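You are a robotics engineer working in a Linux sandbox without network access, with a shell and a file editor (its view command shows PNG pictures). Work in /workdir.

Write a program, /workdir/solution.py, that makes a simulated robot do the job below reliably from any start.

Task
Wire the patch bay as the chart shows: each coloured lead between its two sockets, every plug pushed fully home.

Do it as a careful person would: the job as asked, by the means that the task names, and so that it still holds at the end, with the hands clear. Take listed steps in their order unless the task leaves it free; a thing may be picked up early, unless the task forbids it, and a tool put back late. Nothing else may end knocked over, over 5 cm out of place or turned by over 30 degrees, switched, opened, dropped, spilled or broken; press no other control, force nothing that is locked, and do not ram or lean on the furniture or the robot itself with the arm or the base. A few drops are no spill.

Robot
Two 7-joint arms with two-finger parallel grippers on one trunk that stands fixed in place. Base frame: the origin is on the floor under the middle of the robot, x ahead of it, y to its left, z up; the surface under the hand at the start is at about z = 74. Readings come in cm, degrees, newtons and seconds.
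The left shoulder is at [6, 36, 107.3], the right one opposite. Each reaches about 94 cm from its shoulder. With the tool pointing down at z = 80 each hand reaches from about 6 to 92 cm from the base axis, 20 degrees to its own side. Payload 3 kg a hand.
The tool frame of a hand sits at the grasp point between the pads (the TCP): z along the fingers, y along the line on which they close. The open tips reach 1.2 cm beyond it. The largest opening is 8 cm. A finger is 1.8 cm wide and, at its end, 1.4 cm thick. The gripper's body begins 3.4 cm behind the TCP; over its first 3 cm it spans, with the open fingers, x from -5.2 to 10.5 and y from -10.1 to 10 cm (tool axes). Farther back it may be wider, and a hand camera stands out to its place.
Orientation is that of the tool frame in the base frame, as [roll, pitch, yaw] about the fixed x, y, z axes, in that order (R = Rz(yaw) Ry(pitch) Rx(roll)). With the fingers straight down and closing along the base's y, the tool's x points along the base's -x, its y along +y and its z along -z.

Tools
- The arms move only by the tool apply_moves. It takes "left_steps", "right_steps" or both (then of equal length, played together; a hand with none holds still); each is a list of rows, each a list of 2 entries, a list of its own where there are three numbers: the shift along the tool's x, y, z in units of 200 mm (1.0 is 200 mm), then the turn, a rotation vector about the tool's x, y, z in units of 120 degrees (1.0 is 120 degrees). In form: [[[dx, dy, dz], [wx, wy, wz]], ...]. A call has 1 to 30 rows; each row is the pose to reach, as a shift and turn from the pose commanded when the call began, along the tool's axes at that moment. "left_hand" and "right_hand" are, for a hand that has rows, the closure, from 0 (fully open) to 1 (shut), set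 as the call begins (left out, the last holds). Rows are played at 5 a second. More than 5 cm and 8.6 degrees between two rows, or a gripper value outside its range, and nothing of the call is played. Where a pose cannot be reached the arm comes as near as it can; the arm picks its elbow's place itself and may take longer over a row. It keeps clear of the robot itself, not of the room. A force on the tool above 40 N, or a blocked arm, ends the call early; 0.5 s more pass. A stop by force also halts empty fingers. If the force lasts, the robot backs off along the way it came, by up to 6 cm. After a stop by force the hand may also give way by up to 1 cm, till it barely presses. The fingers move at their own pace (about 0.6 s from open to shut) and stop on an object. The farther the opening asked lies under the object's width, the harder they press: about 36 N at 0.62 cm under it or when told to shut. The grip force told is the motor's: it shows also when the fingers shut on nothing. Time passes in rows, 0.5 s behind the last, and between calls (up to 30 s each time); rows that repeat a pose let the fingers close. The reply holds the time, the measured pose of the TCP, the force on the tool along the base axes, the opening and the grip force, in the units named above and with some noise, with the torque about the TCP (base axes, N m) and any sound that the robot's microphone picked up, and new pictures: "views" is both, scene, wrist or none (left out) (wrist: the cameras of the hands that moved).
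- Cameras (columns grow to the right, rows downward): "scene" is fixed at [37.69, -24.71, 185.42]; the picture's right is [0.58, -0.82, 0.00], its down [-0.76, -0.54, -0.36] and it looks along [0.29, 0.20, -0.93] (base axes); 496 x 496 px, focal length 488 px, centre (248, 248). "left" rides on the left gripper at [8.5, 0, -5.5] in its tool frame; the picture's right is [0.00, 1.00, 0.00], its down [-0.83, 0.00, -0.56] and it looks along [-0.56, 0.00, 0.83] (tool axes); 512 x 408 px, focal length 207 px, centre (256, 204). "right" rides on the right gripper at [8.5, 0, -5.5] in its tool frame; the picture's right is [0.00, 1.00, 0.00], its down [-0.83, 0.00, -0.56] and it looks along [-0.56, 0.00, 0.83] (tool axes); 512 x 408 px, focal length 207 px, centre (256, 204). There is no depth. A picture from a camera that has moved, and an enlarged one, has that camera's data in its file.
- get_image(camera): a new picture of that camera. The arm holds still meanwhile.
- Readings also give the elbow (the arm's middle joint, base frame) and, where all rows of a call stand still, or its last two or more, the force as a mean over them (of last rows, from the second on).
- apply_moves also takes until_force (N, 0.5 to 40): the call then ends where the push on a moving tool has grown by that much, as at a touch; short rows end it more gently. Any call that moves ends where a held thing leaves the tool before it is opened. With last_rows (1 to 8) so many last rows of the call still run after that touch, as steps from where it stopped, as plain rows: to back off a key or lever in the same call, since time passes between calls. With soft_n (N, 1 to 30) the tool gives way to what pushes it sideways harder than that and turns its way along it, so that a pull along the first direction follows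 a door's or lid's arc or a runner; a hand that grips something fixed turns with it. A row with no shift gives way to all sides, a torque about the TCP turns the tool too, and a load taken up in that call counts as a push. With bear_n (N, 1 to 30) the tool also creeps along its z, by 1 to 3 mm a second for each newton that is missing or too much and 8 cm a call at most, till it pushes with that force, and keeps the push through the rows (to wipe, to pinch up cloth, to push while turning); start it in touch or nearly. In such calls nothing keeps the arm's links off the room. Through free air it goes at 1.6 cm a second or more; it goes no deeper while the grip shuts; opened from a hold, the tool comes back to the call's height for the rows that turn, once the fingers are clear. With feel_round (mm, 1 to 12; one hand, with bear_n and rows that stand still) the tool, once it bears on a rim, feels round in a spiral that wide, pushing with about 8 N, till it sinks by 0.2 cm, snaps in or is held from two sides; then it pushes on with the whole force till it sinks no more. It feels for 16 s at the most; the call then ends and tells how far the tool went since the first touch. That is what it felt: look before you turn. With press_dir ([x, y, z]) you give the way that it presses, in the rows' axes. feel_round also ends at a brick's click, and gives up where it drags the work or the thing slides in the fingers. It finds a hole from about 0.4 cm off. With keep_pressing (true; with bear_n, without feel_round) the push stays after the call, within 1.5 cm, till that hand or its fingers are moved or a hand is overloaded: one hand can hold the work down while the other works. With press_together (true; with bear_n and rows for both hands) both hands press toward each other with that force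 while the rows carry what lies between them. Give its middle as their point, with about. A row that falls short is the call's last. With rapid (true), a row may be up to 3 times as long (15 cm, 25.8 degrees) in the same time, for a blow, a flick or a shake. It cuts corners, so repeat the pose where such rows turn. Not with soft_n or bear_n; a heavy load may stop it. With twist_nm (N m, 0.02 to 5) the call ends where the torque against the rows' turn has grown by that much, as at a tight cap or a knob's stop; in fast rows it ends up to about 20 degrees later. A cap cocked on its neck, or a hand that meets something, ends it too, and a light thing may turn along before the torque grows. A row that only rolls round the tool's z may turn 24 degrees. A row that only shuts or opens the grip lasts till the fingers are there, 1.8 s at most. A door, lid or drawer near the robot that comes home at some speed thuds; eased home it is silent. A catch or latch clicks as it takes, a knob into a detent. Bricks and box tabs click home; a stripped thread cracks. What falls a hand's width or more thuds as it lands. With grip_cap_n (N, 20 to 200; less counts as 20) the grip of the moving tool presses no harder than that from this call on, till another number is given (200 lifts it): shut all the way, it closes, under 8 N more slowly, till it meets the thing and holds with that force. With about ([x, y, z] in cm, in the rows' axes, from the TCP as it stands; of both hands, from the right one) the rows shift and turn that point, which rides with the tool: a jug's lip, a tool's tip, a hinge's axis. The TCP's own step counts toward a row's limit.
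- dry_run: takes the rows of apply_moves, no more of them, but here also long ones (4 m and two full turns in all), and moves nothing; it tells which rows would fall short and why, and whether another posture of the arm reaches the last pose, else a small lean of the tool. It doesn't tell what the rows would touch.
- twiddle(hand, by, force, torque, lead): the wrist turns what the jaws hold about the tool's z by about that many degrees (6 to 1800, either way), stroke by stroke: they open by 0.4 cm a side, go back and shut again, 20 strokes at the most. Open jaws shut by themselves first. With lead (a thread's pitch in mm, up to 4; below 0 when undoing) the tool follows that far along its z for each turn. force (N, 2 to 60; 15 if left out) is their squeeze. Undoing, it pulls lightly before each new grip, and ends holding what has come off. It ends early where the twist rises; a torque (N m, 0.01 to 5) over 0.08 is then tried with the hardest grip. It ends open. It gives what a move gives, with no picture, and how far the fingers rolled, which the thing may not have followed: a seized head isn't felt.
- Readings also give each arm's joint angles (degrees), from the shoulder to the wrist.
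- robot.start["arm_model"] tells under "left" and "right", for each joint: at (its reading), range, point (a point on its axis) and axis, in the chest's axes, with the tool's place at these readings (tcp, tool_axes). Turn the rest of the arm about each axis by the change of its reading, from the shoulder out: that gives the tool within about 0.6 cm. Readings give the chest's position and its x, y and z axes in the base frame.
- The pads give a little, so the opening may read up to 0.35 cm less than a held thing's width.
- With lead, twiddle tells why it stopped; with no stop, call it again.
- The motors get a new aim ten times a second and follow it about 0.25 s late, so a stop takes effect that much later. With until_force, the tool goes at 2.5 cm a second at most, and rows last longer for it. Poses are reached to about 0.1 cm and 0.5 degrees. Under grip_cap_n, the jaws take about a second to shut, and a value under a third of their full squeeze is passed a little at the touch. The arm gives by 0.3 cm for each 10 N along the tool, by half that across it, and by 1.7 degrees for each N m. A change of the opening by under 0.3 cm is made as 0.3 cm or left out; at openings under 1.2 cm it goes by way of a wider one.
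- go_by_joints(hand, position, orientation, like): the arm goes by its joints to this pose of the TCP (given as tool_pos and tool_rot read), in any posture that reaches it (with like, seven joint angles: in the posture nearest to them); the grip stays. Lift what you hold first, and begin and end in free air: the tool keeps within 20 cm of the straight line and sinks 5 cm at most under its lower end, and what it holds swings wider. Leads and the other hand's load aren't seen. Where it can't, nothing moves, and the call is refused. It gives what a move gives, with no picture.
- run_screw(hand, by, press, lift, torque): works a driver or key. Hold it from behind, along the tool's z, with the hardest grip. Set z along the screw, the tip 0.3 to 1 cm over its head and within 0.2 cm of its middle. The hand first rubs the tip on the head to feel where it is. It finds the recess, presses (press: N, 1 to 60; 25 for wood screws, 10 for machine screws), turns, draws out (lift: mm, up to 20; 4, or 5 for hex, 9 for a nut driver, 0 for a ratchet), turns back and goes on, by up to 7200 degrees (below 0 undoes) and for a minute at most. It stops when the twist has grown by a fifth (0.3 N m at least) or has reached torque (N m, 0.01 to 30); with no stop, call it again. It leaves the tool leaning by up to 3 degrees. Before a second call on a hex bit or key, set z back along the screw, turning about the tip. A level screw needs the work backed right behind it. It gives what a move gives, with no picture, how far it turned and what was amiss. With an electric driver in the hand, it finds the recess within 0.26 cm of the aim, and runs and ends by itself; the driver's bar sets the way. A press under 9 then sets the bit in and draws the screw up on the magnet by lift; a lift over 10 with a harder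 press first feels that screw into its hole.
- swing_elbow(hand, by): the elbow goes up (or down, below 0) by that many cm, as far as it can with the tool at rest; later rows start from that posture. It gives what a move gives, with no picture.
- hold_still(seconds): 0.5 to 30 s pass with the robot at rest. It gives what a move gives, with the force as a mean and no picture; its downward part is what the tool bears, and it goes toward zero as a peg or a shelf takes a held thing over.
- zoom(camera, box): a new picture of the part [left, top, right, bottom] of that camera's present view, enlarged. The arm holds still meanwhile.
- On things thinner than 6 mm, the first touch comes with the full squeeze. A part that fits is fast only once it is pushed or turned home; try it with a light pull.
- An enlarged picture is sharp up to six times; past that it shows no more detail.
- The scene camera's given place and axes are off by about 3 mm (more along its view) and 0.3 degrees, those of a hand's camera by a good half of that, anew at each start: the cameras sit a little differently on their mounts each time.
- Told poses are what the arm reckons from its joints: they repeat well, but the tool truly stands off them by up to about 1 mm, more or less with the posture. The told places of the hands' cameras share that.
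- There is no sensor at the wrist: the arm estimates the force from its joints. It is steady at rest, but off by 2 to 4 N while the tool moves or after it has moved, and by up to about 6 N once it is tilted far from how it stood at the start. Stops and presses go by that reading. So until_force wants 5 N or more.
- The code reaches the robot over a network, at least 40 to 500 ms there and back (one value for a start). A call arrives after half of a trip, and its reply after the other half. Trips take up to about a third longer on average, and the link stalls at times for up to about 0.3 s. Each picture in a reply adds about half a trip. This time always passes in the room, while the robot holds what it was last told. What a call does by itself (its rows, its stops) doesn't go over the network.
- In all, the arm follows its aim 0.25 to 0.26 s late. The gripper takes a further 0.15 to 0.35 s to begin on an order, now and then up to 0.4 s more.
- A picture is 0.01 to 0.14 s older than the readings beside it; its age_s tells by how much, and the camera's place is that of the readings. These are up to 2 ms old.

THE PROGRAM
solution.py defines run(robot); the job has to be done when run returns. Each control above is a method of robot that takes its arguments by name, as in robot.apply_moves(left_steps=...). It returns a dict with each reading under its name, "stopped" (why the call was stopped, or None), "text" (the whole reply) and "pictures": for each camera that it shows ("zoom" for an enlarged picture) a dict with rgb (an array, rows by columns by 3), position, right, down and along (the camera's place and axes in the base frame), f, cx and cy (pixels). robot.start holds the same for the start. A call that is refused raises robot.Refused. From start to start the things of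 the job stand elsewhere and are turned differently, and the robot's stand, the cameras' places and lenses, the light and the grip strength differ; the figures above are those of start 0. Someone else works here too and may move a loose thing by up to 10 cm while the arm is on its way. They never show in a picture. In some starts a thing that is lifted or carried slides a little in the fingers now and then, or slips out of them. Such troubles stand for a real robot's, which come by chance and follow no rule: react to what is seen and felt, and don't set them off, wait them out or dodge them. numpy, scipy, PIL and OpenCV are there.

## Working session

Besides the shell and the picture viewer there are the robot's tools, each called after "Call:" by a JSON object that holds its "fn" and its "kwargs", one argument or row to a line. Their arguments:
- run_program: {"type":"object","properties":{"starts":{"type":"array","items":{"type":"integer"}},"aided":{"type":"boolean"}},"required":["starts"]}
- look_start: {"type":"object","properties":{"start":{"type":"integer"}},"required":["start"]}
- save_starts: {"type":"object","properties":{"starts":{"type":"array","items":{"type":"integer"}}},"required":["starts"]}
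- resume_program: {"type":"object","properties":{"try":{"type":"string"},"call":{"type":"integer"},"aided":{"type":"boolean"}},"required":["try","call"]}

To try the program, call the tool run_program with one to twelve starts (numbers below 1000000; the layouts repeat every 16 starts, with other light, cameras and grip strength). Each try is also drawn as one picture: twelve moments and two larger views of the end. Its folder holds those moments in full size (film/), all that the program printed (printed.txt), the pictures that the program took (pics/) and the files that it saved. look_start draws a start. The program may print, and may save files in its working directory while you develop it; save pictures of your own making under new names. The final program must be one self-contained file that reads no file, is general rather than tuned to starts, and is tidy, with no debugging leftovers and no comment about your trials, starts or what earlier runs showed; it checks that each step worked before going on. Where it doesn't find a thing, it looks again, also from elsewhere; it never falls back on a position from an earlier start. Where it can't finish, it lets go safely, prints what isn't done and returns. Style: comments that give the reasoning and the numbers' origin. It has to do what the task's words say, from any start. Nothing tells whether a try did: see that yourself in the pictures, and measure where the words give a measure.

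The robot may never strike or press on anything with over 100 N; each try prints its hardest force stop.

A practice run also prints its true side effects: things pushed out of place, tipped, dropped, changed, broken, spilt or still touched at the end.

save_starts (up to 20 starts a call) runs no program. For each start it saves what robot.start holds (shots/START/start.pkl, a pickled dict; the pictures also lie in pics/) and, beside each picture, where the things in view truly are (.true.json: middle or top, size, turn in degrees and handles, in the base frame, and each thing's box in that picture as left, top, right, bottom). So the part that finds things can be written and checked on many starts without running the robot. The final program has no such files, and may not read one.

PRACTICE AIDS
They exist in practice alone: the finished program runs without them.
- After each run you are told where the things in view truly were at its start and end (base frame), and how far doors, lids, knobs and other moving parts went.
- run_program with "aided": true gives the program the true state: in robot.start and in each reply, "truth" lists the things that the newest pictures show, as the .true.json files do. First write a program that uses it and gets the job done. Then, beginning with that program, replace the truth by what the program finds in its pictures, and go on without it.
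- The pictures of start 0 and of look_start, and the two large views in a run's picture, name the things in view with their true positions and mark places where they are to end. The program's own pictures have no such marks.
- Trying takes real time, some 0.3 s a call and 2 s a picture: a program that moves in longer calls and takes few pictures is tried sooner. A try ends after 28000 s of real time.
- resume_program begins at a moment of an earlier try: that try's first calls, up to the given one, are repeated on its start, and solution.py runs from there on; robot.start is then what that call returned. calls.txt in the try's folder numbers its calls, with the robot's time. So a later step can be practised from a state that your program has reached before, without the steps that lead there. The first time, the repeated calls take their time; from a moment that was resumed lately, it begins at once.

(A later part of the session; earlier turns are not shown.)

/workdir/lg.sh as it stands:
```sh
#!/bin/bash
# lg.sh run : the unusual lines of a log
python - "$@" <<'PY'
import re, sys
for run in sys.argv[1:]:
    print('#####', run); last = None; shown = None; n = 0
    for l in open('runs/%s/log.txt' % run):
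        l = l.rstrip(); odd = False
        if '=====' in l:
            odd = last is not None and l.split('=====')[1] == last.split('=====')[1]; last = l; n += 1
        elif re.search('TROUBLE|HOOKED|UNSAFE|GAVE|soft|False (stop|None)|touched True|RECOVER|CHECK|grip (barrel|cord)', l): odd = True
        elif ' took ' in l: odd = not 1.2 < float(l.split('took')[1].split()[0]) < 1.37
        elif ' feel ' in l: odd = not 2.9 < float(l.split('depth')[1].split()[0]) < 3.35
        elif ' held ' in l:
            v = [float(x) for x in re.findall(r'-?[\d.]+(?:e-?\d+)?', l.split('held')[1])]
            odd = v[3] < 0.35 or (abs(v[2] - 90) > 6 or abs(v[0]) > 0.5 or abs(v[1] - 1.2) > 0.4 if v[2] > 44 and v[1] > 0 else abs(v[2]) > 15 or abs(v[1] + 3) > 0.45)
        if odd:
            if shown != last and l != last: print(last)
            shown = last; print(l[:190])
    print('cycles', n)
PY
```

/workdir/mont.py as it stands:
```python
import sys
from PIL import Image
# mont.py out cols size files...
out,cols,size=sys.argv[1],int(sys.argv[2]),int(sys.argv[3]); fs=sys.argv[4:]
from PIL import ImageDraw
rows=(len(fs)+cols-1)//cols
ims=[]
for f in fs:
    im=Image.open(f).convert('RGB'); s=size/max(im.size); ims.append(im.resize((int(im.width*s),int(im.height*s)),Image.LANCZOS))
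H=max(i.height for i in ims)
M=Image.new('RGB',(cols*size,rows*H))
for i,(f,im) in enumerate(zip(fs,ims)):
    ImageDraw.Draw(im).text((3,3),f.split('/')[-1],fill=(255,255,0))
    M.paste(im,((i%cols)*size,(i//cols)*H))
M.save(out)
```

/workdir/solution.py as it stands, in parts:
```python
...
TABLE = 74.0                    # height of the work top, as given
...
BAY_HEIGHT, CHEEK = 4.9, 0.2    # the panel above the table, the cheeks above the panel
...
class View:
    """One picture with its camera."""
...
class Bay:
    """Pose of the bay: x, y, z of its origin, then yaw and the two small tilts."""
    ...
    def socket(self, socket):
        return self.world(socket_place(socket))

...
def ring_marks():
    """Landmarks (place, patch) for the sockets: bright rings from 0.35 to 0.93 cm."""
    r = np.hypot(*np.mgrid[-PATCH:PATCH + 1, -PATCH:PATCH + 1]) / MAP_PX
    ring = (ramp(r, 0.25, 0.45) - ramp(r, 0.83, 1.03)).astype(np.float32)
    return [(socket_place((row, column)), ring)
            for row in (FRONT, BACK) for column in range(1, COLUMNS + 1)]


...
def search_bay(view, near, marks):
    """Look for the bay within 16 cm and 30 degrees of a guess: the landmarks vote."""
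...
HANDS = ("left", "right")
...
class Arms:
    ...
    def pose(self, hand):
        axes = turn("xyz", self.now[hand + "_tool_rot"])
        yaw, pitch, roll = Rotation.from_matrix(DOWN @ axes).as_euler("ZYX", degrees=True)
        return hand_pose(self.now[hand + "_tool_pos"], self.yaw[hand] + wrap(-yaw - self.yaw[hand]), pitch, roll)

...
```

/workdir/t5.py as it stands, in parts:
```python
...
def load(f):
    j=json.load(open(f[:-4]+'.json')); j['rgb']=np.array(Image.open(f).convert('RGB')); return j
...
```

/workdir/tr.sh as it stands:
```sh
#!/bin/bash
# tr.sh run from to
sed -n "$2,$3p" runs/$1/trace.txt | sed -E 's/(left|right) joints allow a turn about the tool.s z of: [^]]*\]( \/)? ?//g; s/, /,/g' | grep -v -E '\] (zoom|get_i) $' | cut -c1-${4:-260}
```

Call:
{"fn": "run_program", "kwargs": {
  "starts": [70,71,75,76]
}}

```text
start 70: the program ran to its end; ended at 2199 s after 1005 calls; force stops 0; side effects: none; picture: runs/031_start70/film.png
truly, at the start (base frame, cm): red patch lead middle [63.8, 20.3, 74.4]; red plug middle [53.5, 25.8, 74.7], turned 58.0 degrees; red plug middle [52.3, 21.9, 74.7], turned -105.0 degrees; blue patch lead middle [71.5, -37.9, 74.3]; blue plug middle [60.1, -35.6, 74.7], turned 9.0 degrees; blue plug middle [60.0, -39.8, 74.7], turned 80.0 degrees; yellow patch lead middle [66.9, -10.0, 74.3]; yellow plug middle [55.4, -8.3, 74.7], turned -70.0 degrees; yellow plug middle [55.5, -12.4, 74.7], turned 63.0 degrees; green patch lead middle [73.4, 36.7, 74.3]; green plug middle [63.8, 43.4, 74.7], turned 43.0 degrees; green plug middle [62.1, 39.6, 74.7], turned -103.0 degrees; orange patch lead middle [74.6, -23.5, 74.3]; orange plug middle [62.9, -24.6, 74.7], turned 73.0 degrees; orange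 plug middle [64.1, -28.6, 74.7], turned 95.0 degrees; purple patch lead middle [64.8, 15.7, 74.4]
truly, at the end (base frame, cm): red patch lead middle [68.4, 10.3, 85.1]; red plug middle [66.8, 10.6, 79.5], turned -159.0 degrees; red plug middle [74.6, 15.0, 79.5], turned 173.0 degrees; blue patch lead middle [66.8, 8.7, 85.2]; blue plug middle [66.6, 14.6, 79.5], turned 1.0 degrees; blue plug middle [74.8, 11.0, 79.5], turned 54.0 degrees; yellow patch lead middle [67.1, 3.8, 82.4]; yellow plug middle [74.9, 6.9, 79.5], turned -77.0 degrees; yellow plug middle [67.4, -1.7, 79.5], turned 67.0 degrees; green patch lead middle [66.8, 0.7, 85.1]; green plug middle [75.2, 2.8, 79.5], turned -50.0 degrees; green plug middle [67.0, 6.5, 79.5], turned 5.0 degrees; orange patch lead middle [58.3, -13.7, 78.5]; orange plug middle [67.7, -9.9, 79.5], turned 4.0 degrees; orange plug middle [43.0, -9.3, 74.7], turned -110.0 degrees; purple patch lead middle [67.5, -6.0, 83.8]
Not done: the orange lead is not plugged into back socket 5.

start 71: the program ran to its end; ended at 868 s after 428 calls; force stops 0; side effects: none; picture: runs/031_start71/film.png
truly, at the start (base frame, cm): red patch lead middle [76.6, 31.4, 74.3]; red plug middle [68.1, 39.5, 74.7], turned 13.0 degrees; red plug middle [65.8, 35.9, 74.7], turned -113.0 degrees; blue patch lead middle [74.0, -29.9, 74.3]; blue plug middle [62.5, -29.1, 74.7], turned 17.0 degrees; blue plug middle [62.9, -33.3, 74.7], turned 87.0 degrees; yellow patch lead middle [69.3, -14.8, 74.3]; yellow plug middle [57.8, -12.7, 74.7], turned 73.0 degrees; yellow plug middle [57.8, -16.9, 74.7], turned 79.0 degrees; green patch lead middle [59.5, 41.1, 74.3]; green plug middle [47.8, 41.6, 74.7], turned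 72.0 degrees; green plug middle [48.4, 37.4, 74.7], turned -58.0 degrees; orange patch lead middle [73.6, -21.3, 74.3]; orange plug middle [62.0, -20.1, 74.7], turned 62.0 degrees; orange plug middle [62.3, -24.3, 74.7], turned 83.0 degrees; purple patch lead middle [53.8, 10.5, 74.3]
truly, at the end (base frame, cm): red patch lead middle [57.2, 18.9, 82.5]; red plug middle [65.1, 18.1, 79.5], turned -61.0 degrees; red plug middle [57.0, 14.1, 79.5], turned 2.0 degrees; blue patch lead middle [56.4, 12.8, 84.8]; blue plug middle [57.1, 18.2, 79.5], turned -8.0 degrees; blue plug middle [65.0, 14.0, 79.5], turned 54.0 degrees; yellow patch lead middle [57.6, 9.8, 82.5]; yellow plug middle [65.0, 9.9, 79.5], turned -117.0 degrees; yellow plug middle [56.9, 1.8, 79.5], turned -7.0 degrees; green patch lead middle [58.6, 11.9, 83.9]; green plug middle [65.0, 5.8, 79.5], turned -104.0 degrees; green plug middle [57.0, 10.0, 79.5], turned 5.0 degrees; orange patch lead middle [57.3, 1.0, 85.5]; orange plug middle [64.9, 1.7, 79.5], turned -55.0 degrees; orange plug middle [56.9, -6.4, 79.5], turned -6.0 degrees; purple patch lead middle [56.2, 2.5, 82.3]

start 75: the program ran to its end; ended at 1091 s after 533 calls; force stops 0; side effects: none; picture: runs/031_start75/film.png
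truly, at the start (base frame, cm): red patch lead middle [66.2, 20.6, 74.3]; red plug middle [54.9, 23.3, 74.7], turned -59.0 degrees; red plug middle [54.7, 19.2, 74.7], turned -83.0 degrees; blue patch lead middle [56.5, -32.4, 74.3]; blue plug middle [44.9, -31.4, 74.7], turned 71.0 degrees; blue plug middle [45.3, -35.6, 74.7], turned 74.0 degrees; yellow patch lead middle [56.5, -19.4, 74.3]; yellow plug middle [45.0, -21.1, 74.7], turned -20.0 degrees; yellow plug middle [46.3, -25.1, 74.7], turned 96.0 degrees; green patch lead middle [73.8, 30.9, 74.3]; green plug middle [62.7, 34.7, 74.7], turned 60.0 degrees; green plug middle [62.1, 30.5, 74.7], turned -87.0 degrees; orange patch lead middle [66.9, -32.9, 74.4]; orange plug middle [56.4, -27.9, 74.7], turned 71.0 degrees; orange plug middle [55.2, -32.1, 74.7], turned 140.0 degrees; purple patch lead middle [79.0, 13.1, 74.3]
truly, at the end (base frame, cm): red patch lead middle [64.9, 6.2, 82.0]; red plug middle [71.1, 4.1, 79.5], turned -127.0 degrees; red plug middle [63.2, -0.3, 79.5], turned 5.0 degrees; blue patch lead middle [63.3, -1.3, 84.6]; blue plug middle [63.1, 3.8, 79.5], turned 2.0 degrees; blue plug middle [71.2, 0.0, 79.5], turned 61.0 degrees; yellow patch lead middle [65.6, -9.5, 81.7]; yellow plug middle [63.7, -12.6, 79.5], turned -53.0 degrees; yellow plug middle [71.4, -4.1, 79.5], turned 102.0 degrees; green patch lead middle [62.7, -8.6, 85.4]; green plug middle [71.5, -8.2, 79.5], turned -46.0 degrees; green plug middle [63.4, -4.4, 79.5], turned 5.0 degrees; orange patch lead middle [62.7, -14.5, 83.4]; orange plug middle [71.7, -12.3, 79.5], turned -132.0 degrees; orange plug middle [63.9, -20.8, 79.5], turned -168.0 degrees; purple patch lead middle [63.7, -12.4, 83.1]

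start 76: the program ran to its end; ended at 908 s after 429 calls; force stops 0; side effects: none; picture: runs/031_start76/film.png
truly, at the start (base frame, cm): red patch lead middle [58.4, 34.3, 74.3]; red plug middle [46.7, 33.6, 74.7], turned -57.0 degrees; red plug middle [47.7, 29.5, 74.7], turned -69.0 degrees; blue patch lead middle [66.3, -37.9, 74.3]; blue plug middle [54.7, -37.7, 74.7], turned 20.0 degrees; blue plug middle [55.4, -41.8, 74.7], turned 90.0 degrees; yellow patch lead middle [58.8, -14.1, 74.3]; yellow plug middle [47.1, -14.3, 74.7], turned 99.0 degrees; yellow plug middle [48.0, -18.4, 74.7], turned 89.0 degrees; green patch lead middle [75.0, 40.8, 74.3]; green plug middle [63.6, 43.5, 74.7], turned 62.0 degrees; green plug middle [63.4, 39.4, 74.7], turned -81.0 degrees; orange patch lead middle [60.4, -23.9, 74.3]; orange plug middle [48.8, -24.6, 74.7], turned 71.0 degrees; orange plug middle [49.8, -28.7, 74.7], turned 93.0 degrees; purple patch lead middle [58.1, 21.7, 74.3]
truly, at the end (base frame, cm): red patch lead middle [61.2, 16.3, 82.2]; red plug middle [67.8, 14.2, 79.5], turned -119.0 degrees; red plug middle [59.8, 10.0, 79.5], turned 4.0 degrees; blue patch lead middle [60.7, 11.3, 89.5]; blue plug middle [67.8, 10.0, 79.5], turned -150.0 degrees; blue plug middle [59.8, 14.1, 79.5], turned -3.0 degrees; yellow patch lead middle [60.3, 4.2, 81.7]; yellow plug middle [67.8, 5.9, 79.5], turned -95.0 degrees; yellow plug middle [59.9, -2.3, 79.5], turned -89.0 degrees; green patch lead middle [59.5, 0.1, 84.2]; green plug middle [67.9, 1.8, 79.5], turned -53.0 degrees; green plug middle [59.8, 5.9, 79.5], turned -2.0 degrees; orange patch lead middle [59.4, -4.6, 87.6]; orange plug middle [60.0, -10.5, 79.5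], turned 0.0 degrees; orange plug middle [67.9, -2.3, 79.5], turned 135.0 degrees; purple patch lead middle [61.0, -6.1, 82.7]
```

```bash
cd /workdir && ./lg.sh 031_start70 | grep -v 'RECOVER draw ' | cut -c1-170 | head -150
```

```text
##### 031_start70
[14 20s] ===== yellow (-1, 5)
[22 43s] grip barrel [ 56.5  -12.42  75.32   1.14   0.     0.  ] 0.0 2.9 touched False 75.37
[23 45s] RECOVER entry [ 63.02 -12.48  74.2 ]
[38 66s] RECOVER drawn [-0.12  0.1  -0.17 -0.08 -0.38  0.1 ] [-0.5 -0.5 -2.1]
[44 83s] ===== yellow (-1, 5)
[102 223s] ===== purple (-1, 4)
[110 248s] grip barrel [54.27 15.54 75.32 11.93  0.    0.  ] 0.0 2.9 touched False 75.32
[111 250s] RECOVER entry [61.85 17.46 74.2 ]
[132 278s] RECOVER drawn [ 0.22  0.06 -0.03  0.8  -0.04 -0.38] [1.5 1.2 0.4]
[138 295s] ===== purple (-1, 4)
[279 629s] ===== orange (1, 5)
[287 648s] grip barrel [ 51.08  -2.24  75.5  -63.56   0.     0.  ] 0.0 2.9 touched False 75.5
[292 661s] ===== orange (1, 5)
[299 678s] grip barrel [ 43.79  -9.61  75.32 -16.4    0.     0.  ] 0.0 2.9 touched False 75.3
[304 688s] ===== orange (1, 5)
[311 704s] grip barrel [ 43.98  -9.54  75.32 -18.67   0.     0.  ] 0.0 2.9 touched False 75.41
[316 714s] ===== orange (1, 5)
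[323 729s] grip barrel [ 43.94  -9.33  75.32 -19.83   0.     0.  ] 0.0 2.9 touched False 75.33
[328 740s] ===== orange (1, 5)
[335 755s] grip barrel [ 43.86  -9.55  75.32 -18.46   0.     0.  ] 0.0 2.9 touched False 75.36
[340 766s] ===== orange (1, 5)
[347 781s] grip barrel [ 43.94  -9.64  75.32 -20.68   0.     0.  ] 0.0 2.9 touched False 75.38
[352 791s] ===== orange (1, 5)
[359 806s] grip barrel [ 44.01  -9.7   75.32 -18.63   0.     0.  ] 0.0 2.9 touched False 75.4
[364 817s] ===== orange (1, 5)
[371 832s] grip barrel [ 43.95  -9.63  75.32 -18.18   0.     0.  ] 0.0 2.9 touched False 75.37
[376 843s] ===== orange (1, 5)
[383 858s] grip barrel [ 43.79  -9.59  75.32 -18.13   0.     0.  ] 0.0 2.9 touched False 75.32
[388 869s] ===== orange (1, 5)
[395 884s] grip barrel [ 43.8   -9.51  75.32 -18.16   0.     0.  ] 0.0 2.9 touched False 75.35
[400 894s] ===== orange (1, 5)
[408 910s] grip barrel [ 43.96  -9.6   75.32 -18.74   0.     0.  ] 0.0 2.9 touched False 75.42
[497 1114s] ===== blue (1, 2)
[505 1136s] grip barrel [ 49.69  20.96  75.49 -59.42   0.     0.  ] 0.0 2.9 touched False 75.51
[510 1149s] ===== blue (1, 2)
[544 1222s] CHECK {(-1, 5): [0.06, -0.02, 0.02, 0.0], (1, 3): [0.0], (-1, 4): [0.02, 0.0, 0.0], (1, 6): [0.08, -0.02, -0.04], (-1, 2): [0.0, -0.02, 0.0], (1, 1): [0.0, 0.
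[544 1222s] ===== orange (1, 5)
[552 1242s] grip barrel [ 43.96  -9.54  75.32 -19.53   0.     0.  ] 0.0 2.9 touched False 75.46
[557 1252s] ===== orange (1, 5)
[564 1267s] grip barrel [ 43.97  -9.51  75.32 -19.87   0.     0.  ] 0.0 2.9 touched False 75.34
[569 1278s] ===== orange (1, 5)
[576 1293s] grip barrel [ 43.95  -9.6   75.32 -19.09   0.     0.  ] 0.0 2.9 touched False 75.36
[581 1303s] ===== orange (1, 5)
[588 1318s] grip barrel [ 43.89  -9.5   75.32 -18.7    0.     0.  ] 0.0 2.9 touched False 75.35
[593 1328s] ===== orange (1, 5)
[600 1343s] grip barrel [ 43.89  -9.55  75.32 -18.9    0.     0.  ] 0.0 2.9 touched False 75.34
[605 1354s] ===== orange (1, 5)
[612 1368s] grip barrel [ 43.91  -9.47  75.32 -18.89   0.     0.  ] 0.0 2.9 touched False 75.32
[617 1379s] ===== orange (1, 5)
[624 1394s] grip barrel [ 44.05  -9.52  75.32 -20.38   0.     0.  ] 0.0 2.9 touched False 75.33
[629 1404s] ===== orange (1, 5)
[636 1419s] grip barrel [ 43.89  -9.59  75.32 -17.94   0.     0.  ] 0.0 2.9 touched False 75.35
[641 1429s] ===== orange (1, 5)
[648 1444s] grip barrel [ 44.01  -9.44  75.32 -20.56   0.     0.  ] 0.0 2.9 touched False 75.37
[653 1454s] ===== orange (1, 5)
[661 1471s] grip barrel [ 43.95  -9.47  75.32 -19.31   0.     0.  ] 0.0 2.9 touched False 75.28
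[666 1481s] ===== orange (1, 5)
[673 1496s] grip barrel [ 44.    -9.6   75.32 -19.39   0.     0.  ] 0.0 2.9 touched False 75.34
[678 1507s] ===== orange (1, 5)
[685 1521s] grip barrel [ 43.79  -9.52  75.32 -18.97   0.     0.  ] 0.0 2.9 touched False 75.3
[697 1544s] CHECK {(-1, 5): [0.04, -0.02, 0.02, -0.02], (1, 3): [0.0], (-1, 4): [0.02, 0.02, 0.02], (1, 6): [0.06, -0.02, -0.06], (-1, 2): [0.0, 0.0, 0.0], (1, 1): [0.0, 
[697 1544s] ===== orange (1, 5)
[705 1566s] grip barrel [ 43.99  -9.41  75.32 -19.97   0.     0.  ] 0.0 2.9 touched False 75.43
[710 1576s] ===== orange (1, 5)
[717 1591s] grip barrel [ 43.83  -9.47  75.32 -18.74   0.     0.  ] 0.0 2.9 touched False 75.35
[722 1602s] ===== orange (1, 5)
[729 1617s] grip barrel [ 43.85  -9.48  75.32 -18.79   0.     0.  ] 0.0 2.9 touched False 75.32
[734 1627s] ===== orange (1, 5)
[741 1642s] grip barrel [ 43.99  -9.36  75.32 -20.26   0.     0.  ] 0.0 2.9 touched False 75.34
[746 1652s] ===== orange (1, 5)
[753 1667s] grip barrel [ 43.83  -9.5   75.32 -19.86   0.     0.  ] 0.0 2.9 touched False 75.34
[758 1677s] ===== orange (1, 5)
[765 1692s] grip barrel [ 43.98  -9.52  75.32 -18.01   0.     0.  ] 0.0 2.9 touched False 75.34
[770 1702s] ===== orange (1, 5)
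[777 1717s] grip barrel [ 43.94  -9.47  75.32 -19.8    0.     0.  ] 0.0 2.9 touched False 75.27
[782 1728s] ===== orange (1, 5)
[789 1743s] grip barrel [ 43.95  -9.41  75.32 -20.59   0.     0.  ] 0.0 2.9 touched False 75.38
[794 1753s] ===== orange (1, 5)
[801 1769s] grip barrel [ 43.85  -9.58  75.32 -17.31   0.     0.  ] 0.0 2.9 touched False 75.36
[806 1779s] ===== orange (1, 5)
[814 1795s] grip barrel [ 43.81  -9.59  75.32 -18.53   0.     0.  ] 0.0 2.9 touched False 75.43
[819 1806s] ===== orange (1, 5)
[826 1821s] grip barrel [ 43.86  -9.32  75.32 -20.14   0.     0.  ] 0.0 2.9 touched False 75.32
[831 1831s] ===== orange (1, 5)
[838 1846s] grip barrel [ 43.97  -9.57  75.32 -19.21   0.     0.  ] 0.0 2.9 touched False 75.33
[850 1869s] CHECK {(-1, 5): [0.04, -0.02, 0.02, -0.02], (1, 3): [0.0], (-1, 4): [0.04, 0.0, 0.04], (1, 6): [0.04, -0.02, -0.06], (-1, 2): [0.0, -0.02, 0.0], (1, 1): [0.0,
[850 1869s] ===== orange (1, 5)
[858 1889s] grip barrel [ 44.09  -9.65  75.32 -17.32   0.     0.  ] 0.0 2.9 touched False 75.31
[863 1899s] ===== orange (1, 5)
[870 1914s] grip barrel [ 43.9   -9.58  75.32 -19.26   0.     0.  ] 0.0 2.9 touched False 75.34
[875 1924s] ===== orange (1, 5)
[882 1939s] grip barrel [ 44.01  -9.52  75.32 -20.92   0.     0.  ] 0.0 2.9 touched False 75.34
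[887 1950s] ===== orange (1, 5)
[894 1965s] grip barrel [ 43.95  -9.58  75.32 -19.35   0.     0.  ] 0.0 2.9 touched False 75.35
[899 1975s] ===== orange (1, 5)
[906 1990s] grip barrel [ 43.89  -9.62  75.32 -19.22   0.     0.  ] 0.0 2.9 touched False 75.34
[911 2000s] ===== orange (1, 5)
[918 2015s] grip barrel [ 43.97  -9.44  75.32 -19.78   0.     0.  ] 0.0 2.9 touched False 75.41
[923 2026s] ===== orange (1, 5)
[930 2040s] grip barrel [ 44.    -9.51  75.32 -19.67   0.     0.  ] 0.0 2.9 touched False 75.35
[935 2051s] ===== orange (1, 5)
[942 2066s] grip barrel [ 43.83  -9.61  75.32 -19.38   0.     0.  ] 0.0 2.9 touched False 75.41
[947 2076s] ===== orange (1, 5)
[954 2091s] grip barrel [ 43.92  -9.38  75.32 -19.33   0.     0.  ] 0.0 2.9 touched False 75.33
[959 2101s] ===== orange (1, 5)
[967 2118s] grip barrel [ 43.82  -9.49  75.32 -18.87   0.     0.  ] 0.0 2.9 touched False 75.39
[972 2128s] ===== orange (1, 5)
[979 2143s] grip barrel [ 43.95  -9.66  75.32 -17.58   0.     0.  ] 0.0 2.9 touched False 75.36
[984 2153s] ===== orange (1, 5)
[991 2168s] grip barrel [ 44.    -9.45  75.32 -20.     0.     0.  ] 0.0 2.9 touched False 75.36
[1003 2191s] CHECK {(-1, 5): [0.04, -0.02, 0.0, -0.02], (1, 3): [-0.02], (-1, 4): [0.02, 0.02, 0.0], (1, 6): [0.06, -0.02, -0.04], (-1, 2): [0.0, -0.02, 0.0], (1, 1): [-0
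cycles 61
```

```bash
cd /workdir && ./lg.sh 031_start71 031_start75 031_start76 | grep -v 'RECOVER draw ' | cut -c1-170 | head -150
```

```text
##### 031_start71
[16 20s] ===== purple (-1, 4)
[24 42s] grip barrel [ 43.83  14.59  75.32 -33.15   0.     0.  ] 0.0 2.9 touched False 75.35
[25 44s] RECOVER entry [52.26  8.31 74.2 ]
[43 62s] RECOVER drawn [ 0.14 -0.07 -0.05  0.09 -0.6   0.06] [ 1.4 -1.2 -2.1]
[49 75s] ===== purple (-1, 4)
[75 130s] HOOKED level 5 0 [58.74  5.74 84.75 -0.6   0.1   0.2 ] [ 0.3 -2.   0.4]
[357 715s] ===== blue (1, 2)
[365 736s] grip barrel [ 42.7   27.67  75.32 -71.88   0.     0.  ] 0.0 2.9 touched False 75.38
[370 749s] ===== blue (1, 2)
[404 815s] CHECK {(-1, 4): [0.0, 0.02], (1, 6): [-0.02], (-1, 5): [0.0, -0.04], (1, 3): [0.02], (-1, 3): [-0.02, -0.06, 0.0], (1, 4): [0.0], (-1, 2): [-0.04], (1, 1): [-0
[411 832s] RECOVER seated grip (-1, 1) [ 0.03  0.06  0.01  0.08  0.4  -0.3 ] 1.41
[412 836s] RECOVER pressed False [ 0.    0.02  0.    0.   -0.9   0.4 ]
[426 859s] CHECK {(-1, 4): [0.02, 0.02], (1, 6): [-0.02, -0.02], (-1, 5): [-0.02, -0.04], (1, 3): [0.02, 0.04], (-1, 3): [-0.02, -0.02], (1, 4): [-0.04], (-1, 2): [-0.06]
cycles 14
##### 031_start75
[14 17s] ===== yellow (-1, 5)
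[22 38s] grip barrel [ 45.84 -20.81  75.32  18.85   0.     0.  ] 0.0 2.9 touched False 75.39
[23 40s] RECOVER entry [ 59.02 -15.94  74.2 ]
[36 57s] RECOVER drawn [ 0.21  0.   -0.08  0.18 -0.25 -0.02] [-0.6 -0.6  0.7]
[42 71s] ===== yellow (-1, 5)
[67 133s] feel [ 0.01 -0.05 -4.12  0.1  -0.2  -0.1 ] depth 3.37 True stopped in row 3 (right hand): it sank and bears again, or i 1.28
[70 138s] HOOKED level 5 0 [ 65.02 -12.58  84.33   2.1    0.     0.2 ] [-1.9 -1.5 -3.3]
[72 140s] HOOKED 5 0 [ 64.45 -12.58  85.     2.1   -0.1    0.2 ] [-1.7 -1.3 -3.5]
[75 143s] HOOKED level 5 35 [ 66.37 -12.44  84.83  19.5    0.3   -0.2 ] [-1.1  0.6  1.6]
[134 267s] ===== red (1, 1)
[155 307s] feel [ 0.07  0.05 -4.16 -0.5   1.3   0.4 ] depth 3.37 True stopped in row 3 (left hand): it sank and bears again, or is 1.28
[273 557s] ===== orange (-1, 7)
[292 599s] held [-0.63  0.85 99.93] [0.7]
[358 740s] ===== green (1, 4)
[366 757s] grip barrel [ 46.9  -12.31  75.32  66.88   0.     0.  ] 0.0 2.9 touched False 75.34
[371 769s] ===== green (1, 4)
[391 808s] feel [-0.04 -0.08 -3.48 -0.2  -0.5   0.2 ] depth 2.88 True stopped in row 3 (right hand): it sank and bears again, or i 1.32
[405 834s] CHECK {(-1, 5): [0.34, 0.4], (1, 3): [0.06, 0.08], (-1, 2): [0.0, -0.02, 0.0, -0.04], (1, 1): [0.06], (-1, 4): [0.06, 0.06, 0.28], (1, 6): [0.06, 0.0, 0.0], (-
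[412 850s] RECOVER seated grip (-1, 5) [-0.01 -0.02  0.23 -0.33 -0.1   0.3 ] 1.28
[413 853s] RECOVER pressed False [ 0.04 -0.01 -0.42 -0.3  -0.5   0.8 ]
[426 878s] RECOVER seated grip (1, 3) [ 0.07  0.04  0.05  0.25 -0.3   0.2 ] 1.32
[427 882s] RECOVER pressed False [ 0.03 -0.05 -0.12  0.   -0.5   0.1 ]
[439 906s] RECOVER seated grip (1, 1) [ 0.05  0.03  0.   -0.11  0.   -0.  ] 1.24
[440 909s] RECOVER pressed False [ 0.02 -0.02 -0.03  0.1  -0.9   0.1 ]
[452 933s] RECOVER seated grip (-1, 4) [-0.01 -0.09  0.29  0.09 -0.3  -0.  ] 1.28
[453 937s] RECOVER pressed False [ 0.09  0.08 -0.23  0.1  -0.9   0.1 ]
[466 961s] RECOVER seated grip (1, 5) [ 0.04 -0.01  0.09  0.13 -0.3  -0.  ] 1.28
[467 965s] RECOVER pressed False [ 0.   -0.03 -0.29  0.   -1.   -0.4 ]
[483 992s] CHECK {(-1, 5): [0.02, 0.04], (1, 3): [0.06, 0.02, 0.06], (-1, 2): [0.0, 0.0, -0.02], (1, 1): [0.0], (-1, 4): [0.0, 0.02, 0.48], (1, 6): [0.0, 0.0, 0.08, 0.0],
[490 1009s] RECOVER seated grip (1, 3) [ 0.06 -0.02  0.08  0.04 -0.2  -0.4 ] 1.32
[491 1013s] RECOVER pressed False [ 0.   0.  -0.2 -0.7 -1.2 -0.1]
[507 1040s] CHECK {(-1, 5): [0.02, -0.04, 0.02], (1, 3): [0.06, 0.02, 0.06], (-1, 2): [0.0, -0.08, 0.0, -0.02], (1, 1): [0.0], (-1, 4): [-0.02, 0.02], (1, 6): [0.0, 0.08,
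[514 1056s] RECOVER seated grip (1, 4) [ 0.01 -0.04  0.02  0.27 -0.1  -0.2 ] 1.32
[515 1059s] RECOVER pressed False [ 0.    0.01 -0.14 -0.6  -1.5  -0.3 ]
[531 1084s] CHECK {(-1, 5): [0.0, -0.04, 0.02], (1, 3): [0.04, 0.0, 0.04, 0.04], (-1, 2): [0.0, 0.0, -0.04], (1, 1): [0.0, 0.02], (-1, 4): [-0.02, 0.0], (1, 6): [-0.02, 0
cycles 14
##### 031_start76
[16 20s] ===== yellow (-1, 5)
[24 42s] grip barrel [ 48.97 -18.23  75.32  11.2    0.     0.  ] 0.0 2.9 touched False 75.3
[25 43s] RECOVER entry [ 65.35 -14.68  74.2 ]
[42 61s] RECOVER drawn [ 0.43 -0.06  0.01  1.41  0.14  0.33] [-0.8  0.1 -0.9]
[48 77s] ===== yellow (-1, 5)
[67 125s] held [ 0.52  1.23 84.53] [0.36]
[104 202s] ===== purple (-1, 4)
[112 218s] grip barrel [49.32 17.98 75.32 17.69  0.    0.  ] 0.12 2.9 touched False 75.42
[113 219s] RECOVER entry [55.08 16.05 74.2 ]
[126 237s] RECOVER drawn [ 0.02 -0.05  0.13  0.01  0.22 -0.08] [ 0.8  0.5 -0.5]
[132 252s] ===== purple (-1, 4)
[161 317s] ===== purple (1, 6)
[182 373s] feel [ 0.22  0.53 -1.02 -1.8   0.3  -0.2 ] depth 0.35 False None 1.32
[189 385s] held [ 0.04  1.11 98.95] [0.57]
[392 827s] ===== blue (1, 2)
[409 861s] held [ -0.38   1.14 101.33] [0.68]
[427 898s] CHECK {(-1, 5): [0.6, 0.02, -0.06], (1, 3): [0.14, 0.0, -0.04], (-1, 4): [0.02, -0.02], (1, 6): [-0.04, -0.04], (-1, 7): [-0.02, 0.0, 0.0], (1, 5): [0.0, 0.0, 
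cycles 14
```

```bash
cd /workdir && grep -n -E '^\[(28[0-9]|29[0-9]|30[0-9]) ' runs/031_start70/log.txt | cut -c1-200; grep -E '^\[(35[6-9]|36[0-9]|37[0-9]) ' runs/031_start75/log.txt | cut -c1-200;  grep -E '^\[(35[6-9]|36[0-9]|37[0-9]) ' runs/031_start71/log.txt | cut -c1-200; grep -E '^\[(49[6-9]|50[0-9]|51[0-6]) ' runs/031_start70/log.txt | cut -c1-200
```

```text
193:[283 638s] found left [([51.2, -2.3, 74.7, 115.2, 0.0], 0.63)]
194:[283 638s] cost 27.7 left pin [51.17 -2.25 74.7 ]
195:[283 638s] cost 26.9 left barrel [51.17 -2.25 74.7 ]
196:[283 638s] cost 29.6 left cord [51.17 -2.25 74.7 ]
197:[283 638s] cost 28.9 right pin [51.17 -2.25 74.7 ]
198:[283 638s] cost 27.6 right barrel [51.17 -2.25 74.7 ]
199:[283 638s] cost 29.9 right cord [51.17 -2.25 74.7 ]
200:[285 642s] fixed [ 51.08  -2.24  74.88 116.44   0.58] 0.681427
201:[287 648s] grip barrel [ 51.08  -2.24  75.5  -63.56   0.     0.  ] 0.0 2.9 touched False 75.5
202:[288 649s] width 1.26
203:[292 661s] ===== orange (1, 5)
204:[295 668s] found left [([43.9, -9.7, 74.7, 164.4, 0.0], 0.67)]
205:[295 668s] cost 27.7 left pin [43.9 -9.7 74.7]
206:[295 668s] cost 26.9 left barrel [43.9 -9.7 74.7]
207:[295 668s] cost 29.3 left cord [43.9 -9.7 74.7]
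208:[295 668s] cost 28.9 right pin [43.9 -9.7 74.7]
209:[295 668s] cost 26.6 right barrel [43.9 -9.7 74.7]
210:[295 668s] cost 28.9 right cord [43.9 -9.7 74.7]
211:[297 672s] fixed [ 43.79  -9.61  74.88 163.6   -1.2 ] 0.68351966
212:[299 678s] grip barrel [ 43.79  -9.61  75.32 -16.4    0.     0.  ] 0.0 2.9 touched False 75.3
213:[300 679s] width 1.26
214:[304 688s] ===== orange (1, 5)
215:[307 694s] found left [([44.1, -9.6, 74.7, 161.4, 0.0], 0.67)]
216:[307 694s] cost 27.7 left pin [44.07 -9.61 74.7 ]
217:[307 694s] cost 26.9 left barrel [44.07 -9.61 74.7 ]
218:[307 694s] cost 29.3 left cord [44.07 -9.61 74.7 ]
219:[307 694s] cost 28.9 right pin [44.07 -9.61 74.7 ]
220:[307 694s] cost 26.6 right barrel [44.07 -9.61 74.7 ]
221:[307 694s] cost 28.9 right cord [44.07 -9.61 74.7 ]
222:[309 698s] fixed [ 43.98  -9.54  74.79 161.33  -1.75] 0.68077403
[358 740s] bay [67.51 -8.32 79.04  2.1  -0.04  0.03] 20
[358 740s] ===== green (1, 4)
[362 749s] found left [([46.9, -12.4, 74.7, 247.5, 0.0], 0.7)]
[362 749s] cost 28.9 right pin [ 46.94 -12.41  74.7 ]
[362 749s] cost 26.7 right barrel [ 46.94 -12.41  74.7 ]
[362 749s] cost 29.0 right cord [ 46.94 -12.41  74.7 ]
[364 752s] fixed [ 46.9  -12.31  74.84 246.88  -0.79] 0.68188846
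[366 757s] grip barrel [ 46.9  -12.31  75.32  66.88   0.     0.  ] 0.0 2.9 touched False 75.34
[367 758s] width 1.28
[371 769s] ===== green (1, 4)
[374 774s] found left [([40.2, -4.6, 74.7, 206.7, 0.0], 0.7)]
[374 774s] cost 7.1 left pin [40.16 -4.61 74.7 ]
[374 774s] cost 26.3 left barrel [40.16 -4.61 74.7 ]
[374 774s] cost 28.4 left cord [40.16 -4.61 74.7 ]
[374 774s] cost 28.9 right pin [40.16 -4.61 74.7 ]
[374 774s] cost 26.6 right barrel [40.16 -4.61 74.7 ]
[374 774s] cost 29.0 right cord [40.16 -4.61 74.7 ]
[376 777s] fixed [ 40.11  -4.6   74.77 206.88  -2.14] 0.6518617
[378 782s] grip pin [37.43 -5.96 75.32 26.88  0.    0.  ] 0.0 2.1 touched False 75.34
[379 783s] width 0.52
[357 715s] bay [60.88  5.9  78.98 -0.68 -0.32 -0.09] 14
[357 715s] ===== blue (1, 2)
[361 726s] found right [([42.6, 27.7, 74.7, 107.3, 0.0], 0.63)]
[361 726s] cost 28.7 left pin [42.65 27.72 74.7 ]
[361 726s] cost 25.8 left barrel [42.65 27.72 74.7 ]
[361 726s] cost 28.0 left cord [42.65 27.72 74.7 ]
[363 731s] fixed [ 42.7   27.67  74.6  108.12   0.  ] 0.6079256
[365 736s] grip barrel [ 42.7   27.67  75.32 -71.88   0.     0.  ] 0.0 2.9 touched False 75.38
[366 737s] width 1.25
[370 749s] ===== blue (1, 2)
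[373 754s] found right [([36.7, 19.7, 74.7, 151.3, 0.0], 0.7)]
[373 754s] cost 28.7 left pin [36.7  19.73 74.7 ]
[373 754s] cost 25.5 left barrel [36.7  19.73 74.7 ]
[373 754s] cost 27.9 left cord [36.7  19.73 74.7 ]
[373 754s] cost 6.4 right pin [36.7  19.73 74.7 ]
[373 754s] cost 27.4 right barrel [36.7  19.73 74.7 ]
[373 754s] cost 29.4 right cord [36.7  19.73 74.7 ]
[375 756s] fixed [ 36.72  19.68  74.77 150.62  -1.96] 0.7
[377 762s] grip pin [ 34.11  21.15  75.32 -29.38   0.     0.  ] 0.0 2.1 touched False 75.33
[378 763s] width 0.51
[497 1114s] bay [71.18  2.61 78.91  2.71 -0.1   0.24] 19
[497 1114s] ===== blue (1, 2)
[501 1126s] found right [([49.7, 21.1, 74.7, 118.8, 0.0], 0.7)]
[501 1126s] cost 29.3 left pin [49.75 21.05 74.7 ]
[501 1126s] cost 26.6 left barrel [49.75 21.05 74.7 ]
[501 1126s] cost 28.9 left cord [49.75 21.05 74.7 ]
[501 1126s] cost 28.2 right barrel [49.75 21.05 74.7 ]
[501 1126s] cost 30.0 right cord [49.75 21.05 74.7 ]
[503 1130s] fixed [ 49.69  20.96  74.87 120.58   1.24] 0.6289815
[505 1136s] grip barrel [ 49.69  20.96  75.49 -59.42   0.     0.  ] 0.0 2.9 touched False 75.51
[506 1137s] width 1.26
[510 1149s] ===== blue (1, 2)
[513 1154s] found right [([44.0, 15.3, 74.7, 157.8, 0.0], 0.7)]
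[513 1154s] cost 29.3 left pin [43.99 15.27 74.7 ]
[513 1154s] cost 26.3 left barrel [43.99 15.27 74.7 ]
[513 1154s] cost 28.7 left cord [43.99 15.27 74.7 ]
[513 1154s] cost 7.3 right pin [43.99 15.27 74.7 ]
[513 1154s] cost 27.4 right barrel [43.99 15.27 74.7 ]
[513 1154s] cost 29.5 right cord [43.99 15.27 74.7 ]
[515 1157s] fixed [ 44.    15.27  74.67 158.2   -1.13] 0.7
```

```bash
cd /workdir && ls shots | tr '\n' ' '; python - <<'EOF'
import glob, json, pickle, numpy as np, re
for d in sorted(glob.glob('shots/*'), key=lambda d:int(d.split('/')[1])):
    f=glob.glob(d+'/**/*scene*.true.json', recursive=True)
    t=json.load(open(f[0]))
    if d.endswith('/0'): print(json.dumps(t)[:1500])
    break
EOF
grep -h "calib {" runs/0[23]*/log.txt | sed -E 's/.*\} \[/[/' | head -0; for f in runs/0[23]*/log.txt; do echo -n "$f "; grep -m1 "calib {" $f | sed -E 's/.*\} \[/[/' | cut -c1-45; done | sort -t't' -k3 | awk 'NF>2' | head -80
```

```text
0 1 10 11 12 13 14 15 2 3 4 5 6 7 8 9 {"time_s": 0.0, "things": [{"name": "red patch lead", "centre": [63.5, 25.5, 74.3], "corners": [[69.5, 23.2, 74.2], [70.2, 26.2, 74.2], [55.7, 28.4, 74.7], [55.3, 24.2, 74.7]], "top_z": 74.7, "box": [116, 199, 168, 247]}, {"name": "red plug", "centre": [52.3, 28.7, 74.7], "size": [1.4, 1.4, 7.3], "yaw": -66.0, "tilt": 90, "foot_top_z": [74.0, 75.4], "box": [94, 236, 117, 258]}, {"name": "red plug", "centre": [51.9, 24.5, 74.7], "size": [1.4, 1.4, 7.3], "yaw": -88.0, "tilt": 90, "foot_top_z": [74.0, 75.4], "box": [106, 246, 129, 269]}, {"name": "blue patch lead", "centre": [79.0, -49.1, 74.3], "corners": [[83.5, -53.7, 74.2], [85.1, -51.3, 74.2], [73.2, -43.2, 74.7], [71.1, -46.8, 74.7]], "top_z": 74.7}, {"name": "blue plug", "centre": [70.3, -41.4, 74.7], "size": [1.4, 1.4, 7.3], "yaw": -20.0, "tilt":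 90, "foot_top_z": [74.0, 75.4]}, {"name": "blue plug", "centre": [68.1, -45.0, 74.7], "size": [1.4, 1.4, 7.3], "yaw": 50.0, "tilt": 90, "foot_top_z": [74.0, 75.4]}, {"name": "yellow patch lead", "centre": [69.8, -24.7, 74.3], "corners": [[61.9, -27.4, 74.7], [76.7, -25.3, 74.2], [76.5, -22.7, 74.2], [61.6, -23.2, 74.7]], "top_z": 74.7, "box": [305, 285, 348, 341]}, {"name": "yellow plug", "centre": [58.2, -23.5, 74.7], "size": [1.4, 1.4, 7.3], "yaw": 62.0, "tilt": 90, "foot_top_z": [74.0, 75.4], "box": [289, 336, 306, 365]}, {"name": "yellow plug", "centre": [58.5, -27.7, 74.7], "size": [1.4, 1.4, 7.3], "yaw": 83.0, "tilt": 90, "foot_top_z": [74.0, 75.4]}, {"name": "green patch 
runs/020_start35/log.txt runs/021_start16/log.txt runs/022_start16/log.txt runs/023_start16/log.txt runs/024_start49/log.txt [64.98 -3.43 78.9   4.88  0.06  0.2 ] 0.03466
runs/025_start49/log.txt runs/026_start49/log.txt runs/027_start49/log.txt runs/028_start49/log.txt runs/029_start49/log.txt [64.98 -3.42 78.9   4.88  0.08  0.16] 0.03583
runs/024_start51/log.txt [63.18 -3.34 78.79 -0.56  0.19  0.12] 0.03451
runs/029_start52/log.txt [67.59 -3.26 79.1   5.37 -0.04 -0.84] 0.03498
runs/029_start54/log.txt [71.05  2.63 79.1   2.18  0.79  0.35] 0.03113
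runs/029_start55/log.txt [61.05  5.78 78.96 -0.52  0.59 -0.08] 0.02947
runs/030_start65/log.txt [64.94 -3.43 79.01  4.93  0.13  0.24] 0.03929
runs/030_start68/log.txt [67.56 -3.18 79.13  5.57  0.1  -0.84] 0.04632
runs/031_start70/log.txt [71.05  2.63 79.08  2.02  0.74  0.59] 0.05783
runs/031_start71/log.txt [60.97  5.84 78.97 -0.62  0.61  0.04] 0.04100
runs/031_start75/log.txt [67.52 -8.35 79.02  1.92  0.38 -0.01] 0.05207
runs/031_start76/log.txt [63.51  1.96 78.91 -0.85  0.1  -0.25] 0.02784
```

```bash
cd /workdir && cat > t13.py <<'EOF'
import pickle, numpy as np
exec(open('solution.py').read())
def say(*a): pass
for n in range(16):
    st=pickle.load(open(f'shots/{n}/start.pkl','rb'))
    middle = Bay([66, 0, TABLE + BAY_HEIGHT, 0, 0, 0])
    import time; t=time.time()
    fits=[search_bay(View(st['pictures'][h]), middle, ring_marks()) for h in HANDS]
    bay,c=max(fits,key=lambda f:f[1])
    sh={h:np.array(st['arm_model'][h]['point'][0]) for h in HANDS}
    out=[]
    for col in range(1,8):
        out.append('%.0f/%.0f'%tuple(np.linalg.norm((bay.socket((1,col))-sh[h])[:2]) for h in HANDS))
    print(n,bay.pose[[0,1,3]].round(1),c,' '.join(out),'%.1fs'%(time.time()-t), sh['left'])
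EOF
python t13.py; python - <<'EOF'
import pickle
st=pickle.load(open('/workdir/shots/0/start.pkl','rb'))
print(st['arm_model']['left'])
EOF
```

```text
0 [63.1 -3.1 -3. ] 14 67/76 69/74 71/71 73/69 75/67 77/65 79/64 2.6s [ 6. 36.  0.]
1 [65.  -3.5  4.8] 14 68/77 70/75 72/73 74/71 77/70 79/68 82/67 2.6s [ 6. 36.  0.]
2 [68.2  2.8 -1.8] 14 70/84 71/81 72/79 74/77 76/75 78/73 80/71 2.6s [ 6. 36.  0.]
3 [63.3 -3.5 -0.7] 14 67/76 69/74 71/71 73/69 75/68 78/66 80/64 2.5s [ 6. 36.  0.]
4 [67.4 -3.1  5.5] 14 69/79 71/77 74/75 76/73 78/72 81/71 84/70 2.6s [ 6. 36.  0.]
5 [67.2 -8.   3.4] 14 72/76 74/74 76/73 78/71 81/70 84/69 86/68 2.6s [ 6. 36.  0.]
6 [70.8  2.5  1.8] 14 72/85 73/83 75/81 76/79 78/77 81/76 83/74 2.8s [ 6. 36.  0.]
7 [61.1  6.  -0.7] 14 62/80 63/78 65/75 66/73 68/70 70/68 73/66 2.6s [ 6. 36.  0.]
8 [73.1  3.1 -0.3] 14 74/88 75/85 77/83 78/81 80/79 82/78 84/76 2.7s [ 6. 36.  0.]
9 [ 63.9 -13.1   7.1] 14 70/70 73/68 76/67 79/66 82/65 85/65 88/64 2.7s [ 6. 36.  0.]
10 [63.5 -7.8  0.2] 14 69/74 71/71 73/69 76/68 78/66 81/65 83/64 2.8s [ 6. 36.  0.]
11 [67.5 -8.6  1.9] 14 73/76 75/74 77/73 79/71 82/70 84/69 87/68 2.7s [ 6. 36.  0.]
12 [63.7  2.2 -0.9] 14 66/80 67/77 69/75 70/73 72/70 75/69 77/67 2.8s [ 6. 36.  0.]
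13 [62.9 -8.4 -6.5] 14 70/74 72/71 74/69 76/67 78/65 80/63 82/61 2.5s [ 6. 36.  0.]
14 [65.4  7.4 -4.7] 14 66/85 67/82 68/79 70/77 71/74 73/72 75/70 2.6s [ 6. 36.  0.]
15 [69.4  2.4 -5.5] 14 72/85 73/82 74/80 75/77 77/75 79/73 81/71 2.6s [ 6. 36.  0.]
{'at': [15.68, -7.8, 4.94, 123.52, 0.89, 64.19, 20.44], 'range': [[-164.0, 164.0], [-99.0, 99.0], [-164.0, 164.0], [6.0, 174.0], [-164.0, 164.0], [-33.0, 179.0], [-209.0, 119.0]], 'point': [[6.0, 36.0, 0.0], [6.0, 36.0, 0.0], [1.87, 37.16, 31.31], [9.52, 34.27, 32.42], [45.3, 20.96, 23.17], [45.3, 20.96, 23.17], [53.56, 17.9, 12.48]], 'axis': [[0.0, 0.0, -1.0], [0.2703, 0.9628, 0.0], [0.1306, -0.0367, -0.9908], [0.3513, 0.9362, 0.0117], [-0.8451, 0.3117, 0.4344], [0.345, 0.9386, -0.0023], [-0.0002, 0.0026, 1.0]], 'slides': [False, False, False, False, False, False, False], 'tcp': [53.56, 17.87, 2.48], 'tool_axes': [[-1.0, -0.0045, -0.0002], [-0.0045, 1.0, -0.0026], [0.0002, -0.0026, -1.0]]}
```

```bash
cd /workdir && ./tr.sh 031_start75 64 79 190; ./tr.sh 031_start71 72 78 190; cd runs/031_start75; ls c06* c07* c08* | grep jpg | tr '\n' ' '; python ../../mont.py ../../v/a.png 3 500 c065_right.jpg c073_right.jpg $(ls c07[6-9]*jpg c08[0-1]*jpg | head -1) ../031_start76/c178_zoom.jpg ../031_start76/c180_*.jpg ../031_start76/c189_zoom.jpg; grep -E '^\[(17[0-9]|18[0-9]|19[0-6]) ' ../031_start76/log.txt | cut -c1-160
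```

```text
[64 126.1s] apply | l [46.0,36.0,101.1,-44.9,0.2,0.0] w5.04 F[0,-1,0] J[-14,-22,14,150,6,51,-50] | r [63.8,-12.6,91.9,2.0,-1.0,0.0] w1.28 F[0,1,0] J[-21,32,47,110,-31,50,40] 
[66 128.3s] apply | r [63.6,-12.5,85.5,2.0,-0.9,0.0] w1.28 F[-1,-1,0] J[-17,38,42,110,-37,45,43] 
[67 133.4s] apply | r [63.6,-12.6,81.4,2.1,-1.1,-0.1] w1.28 F[-1,0,1] J[-14,42,38,109,-39,41,45] the right tool went since the first touch: [0.03,-0.02,-2.13] / heard: snap / stopped in row 
[68 134.6s] apply | r [63.6,-12.6,81.4,2.1,-1.1,-0.1] w2.48 F[-2,0,1] J[-14,42,38,109,-39,41,45] 
[69 136.8s] apply | r [63.7,-12.6,84.1,2.1,0.0,0.2] w2.48 F[0,0,-2] J[-15,40,40,109,-36,44,43] stopped in row 6 (right hand): the force on the tool changed by as much as was asked; the comma
[70 138.3s] apply | r [65.0,-12.6,84.3,2.1,0.0,0.2] w2.48 F[-2,-2,-3] J[-14,41,39,106,-36,46,42] stopped in row 4 (right hand): the force on the tool changed by as much as was asked; the com
[71 139.3s] apply | r [64.4,-12.7,84.6,2.1,-0.1,0.2] w2.48 F[-2,-3,-8] J[-15,40,40,108,-35,45,42] 
[72 140.5s] apply | r [64.4,-12.6,85.0,2.1,-0.1,0.2] w2.48 F[-2,-1,-4] J[-15,39,40,108,-35,46,42] stopped in row 2 (right hand): the force on the tool changed by as much as was asked; the co
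[74 141.6s] apply | r [64.3,-12.5,84.8,2.1,0.0,0.1] w2.48 F[-1,0,-1] J[-15,39,40,108,-35,45,42] 
[75 143.4s] apply | r [66.4,-12.4,84.8,19.5,0.3,-0.2] w2.48 F[-1,1,2] J[-16,43,41,103,-37,49,24] stopped in row 4 (right hand): the force on the tool changed by as much as was asked; the com
[76 144.6s] apply | r [64.9,-12.6,85.1,10.7,-0.2,0.0] w2.48 F[0,0,2] J[-15,40,40,107,-35,46,33] 
[77 148.9s] apply | r [65.0,-12.5,94.0,10.8,0.3,-0.2] w2.48 F[0,0,0] J[-20,32,47,106,-28,55,28] 
[78 150.1s] apply | r [65.0,-12.5,100.9,10.8,0.3,-0.2] w2.48 F[0,0,1] J[-22,26,50,102,-22,62,25] 
[72 125.2s] apply | r [56.9,5.9,81.4,-0.6,0.9,0.1] w1.31 F[2,-1,-1] J[26,41,14,100,-13,42,48] the right tool went since the first touch: [0.13,-0.03,-1.95] / heard: snap / stopped in row 3 (
[73 126.2s] apply | r [56.9,5.9,81.4,-0.5,0.9,0.2] w2.50 F[1,-1,-1] J[26,41,14,100,-13,42,48] 
[74 128.5s] apply | r [57.0,5.8,84.6,-0.5,0.1,0.2] w2.50 F[0,-2,-3] J[26,37,14,102,-13,43,48] stopped in row 6 (right hand): the force on the tool changed by as much as was asked; the comman
[75 130.2s] apply | r [58.7,5.7,84.8,-0.6,0.1,0.2] w2.50 F[0,-2,0] J[26,39,14,98,-12,45,46] stopped in row 4 (right hand): the force on the tool changed by as much as was asked; the commande
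[76 131.2s] apply | r [57.8,5.8,84.9,-0.6,0.1,0.1] w2.50 F[0,-2,1] J[26,37,14,100,-12,44,47] 
[77 135.6s] apply | r [57.8,5.8,94.0,-0.6,0.1,0.2] w2.50 F[-1,-1,-2] J[25,29,16,99,-10,54,45] 
[78 136.8s] apply | r [57.8,5.8,101.0,-0.6,-0.1,-0.0] w2.50 F[1,-3,0] J[25,24,17,95,-8,62,44] 
c063_zoom.jpg c065_right.jpg c073_right.jpg c079_zoom.jpg c082_zoom.jpg c084_zoom.jpg c089_zoom.jpg [170 334s] width 0.53
[172 337s] held [ 0.67 -3.04  0.17] [0.64]
[175 345s] took 1.32 [0.1, 1.0, 0.6] [-1.7, 0.1, 0.8]
[178 350s] held [ 0.09  1.28 89.4 ] [0.59]
[180 353s] bay [63.86  1.79 78.9   0.57  0.09 -0.05] 23
[182 373s] feel [ 0.22  0.53 -1.02 -1.8   0.3  -0.2 ] depth 0.35 False None 1.32
[187 382s] bay [63.89  1.8  78.96  0.51  0.04 -0.07] 17
[189 385s] held [ 0.04  1.11 98.95] [0.57]
[191 388s] bay [63.87  1.78 78.89  0.55  0.07  0.08] 25
[193 396s] feel [-0.08 -0.1  -3.73 -0.1  -1.1  -0.3 ] depth 3.05 True stopped in row 3 (right hand): it sank and bears again, or i 1.32ls: cannot access 'c08[0-1]*jpg': No such file or directory
```

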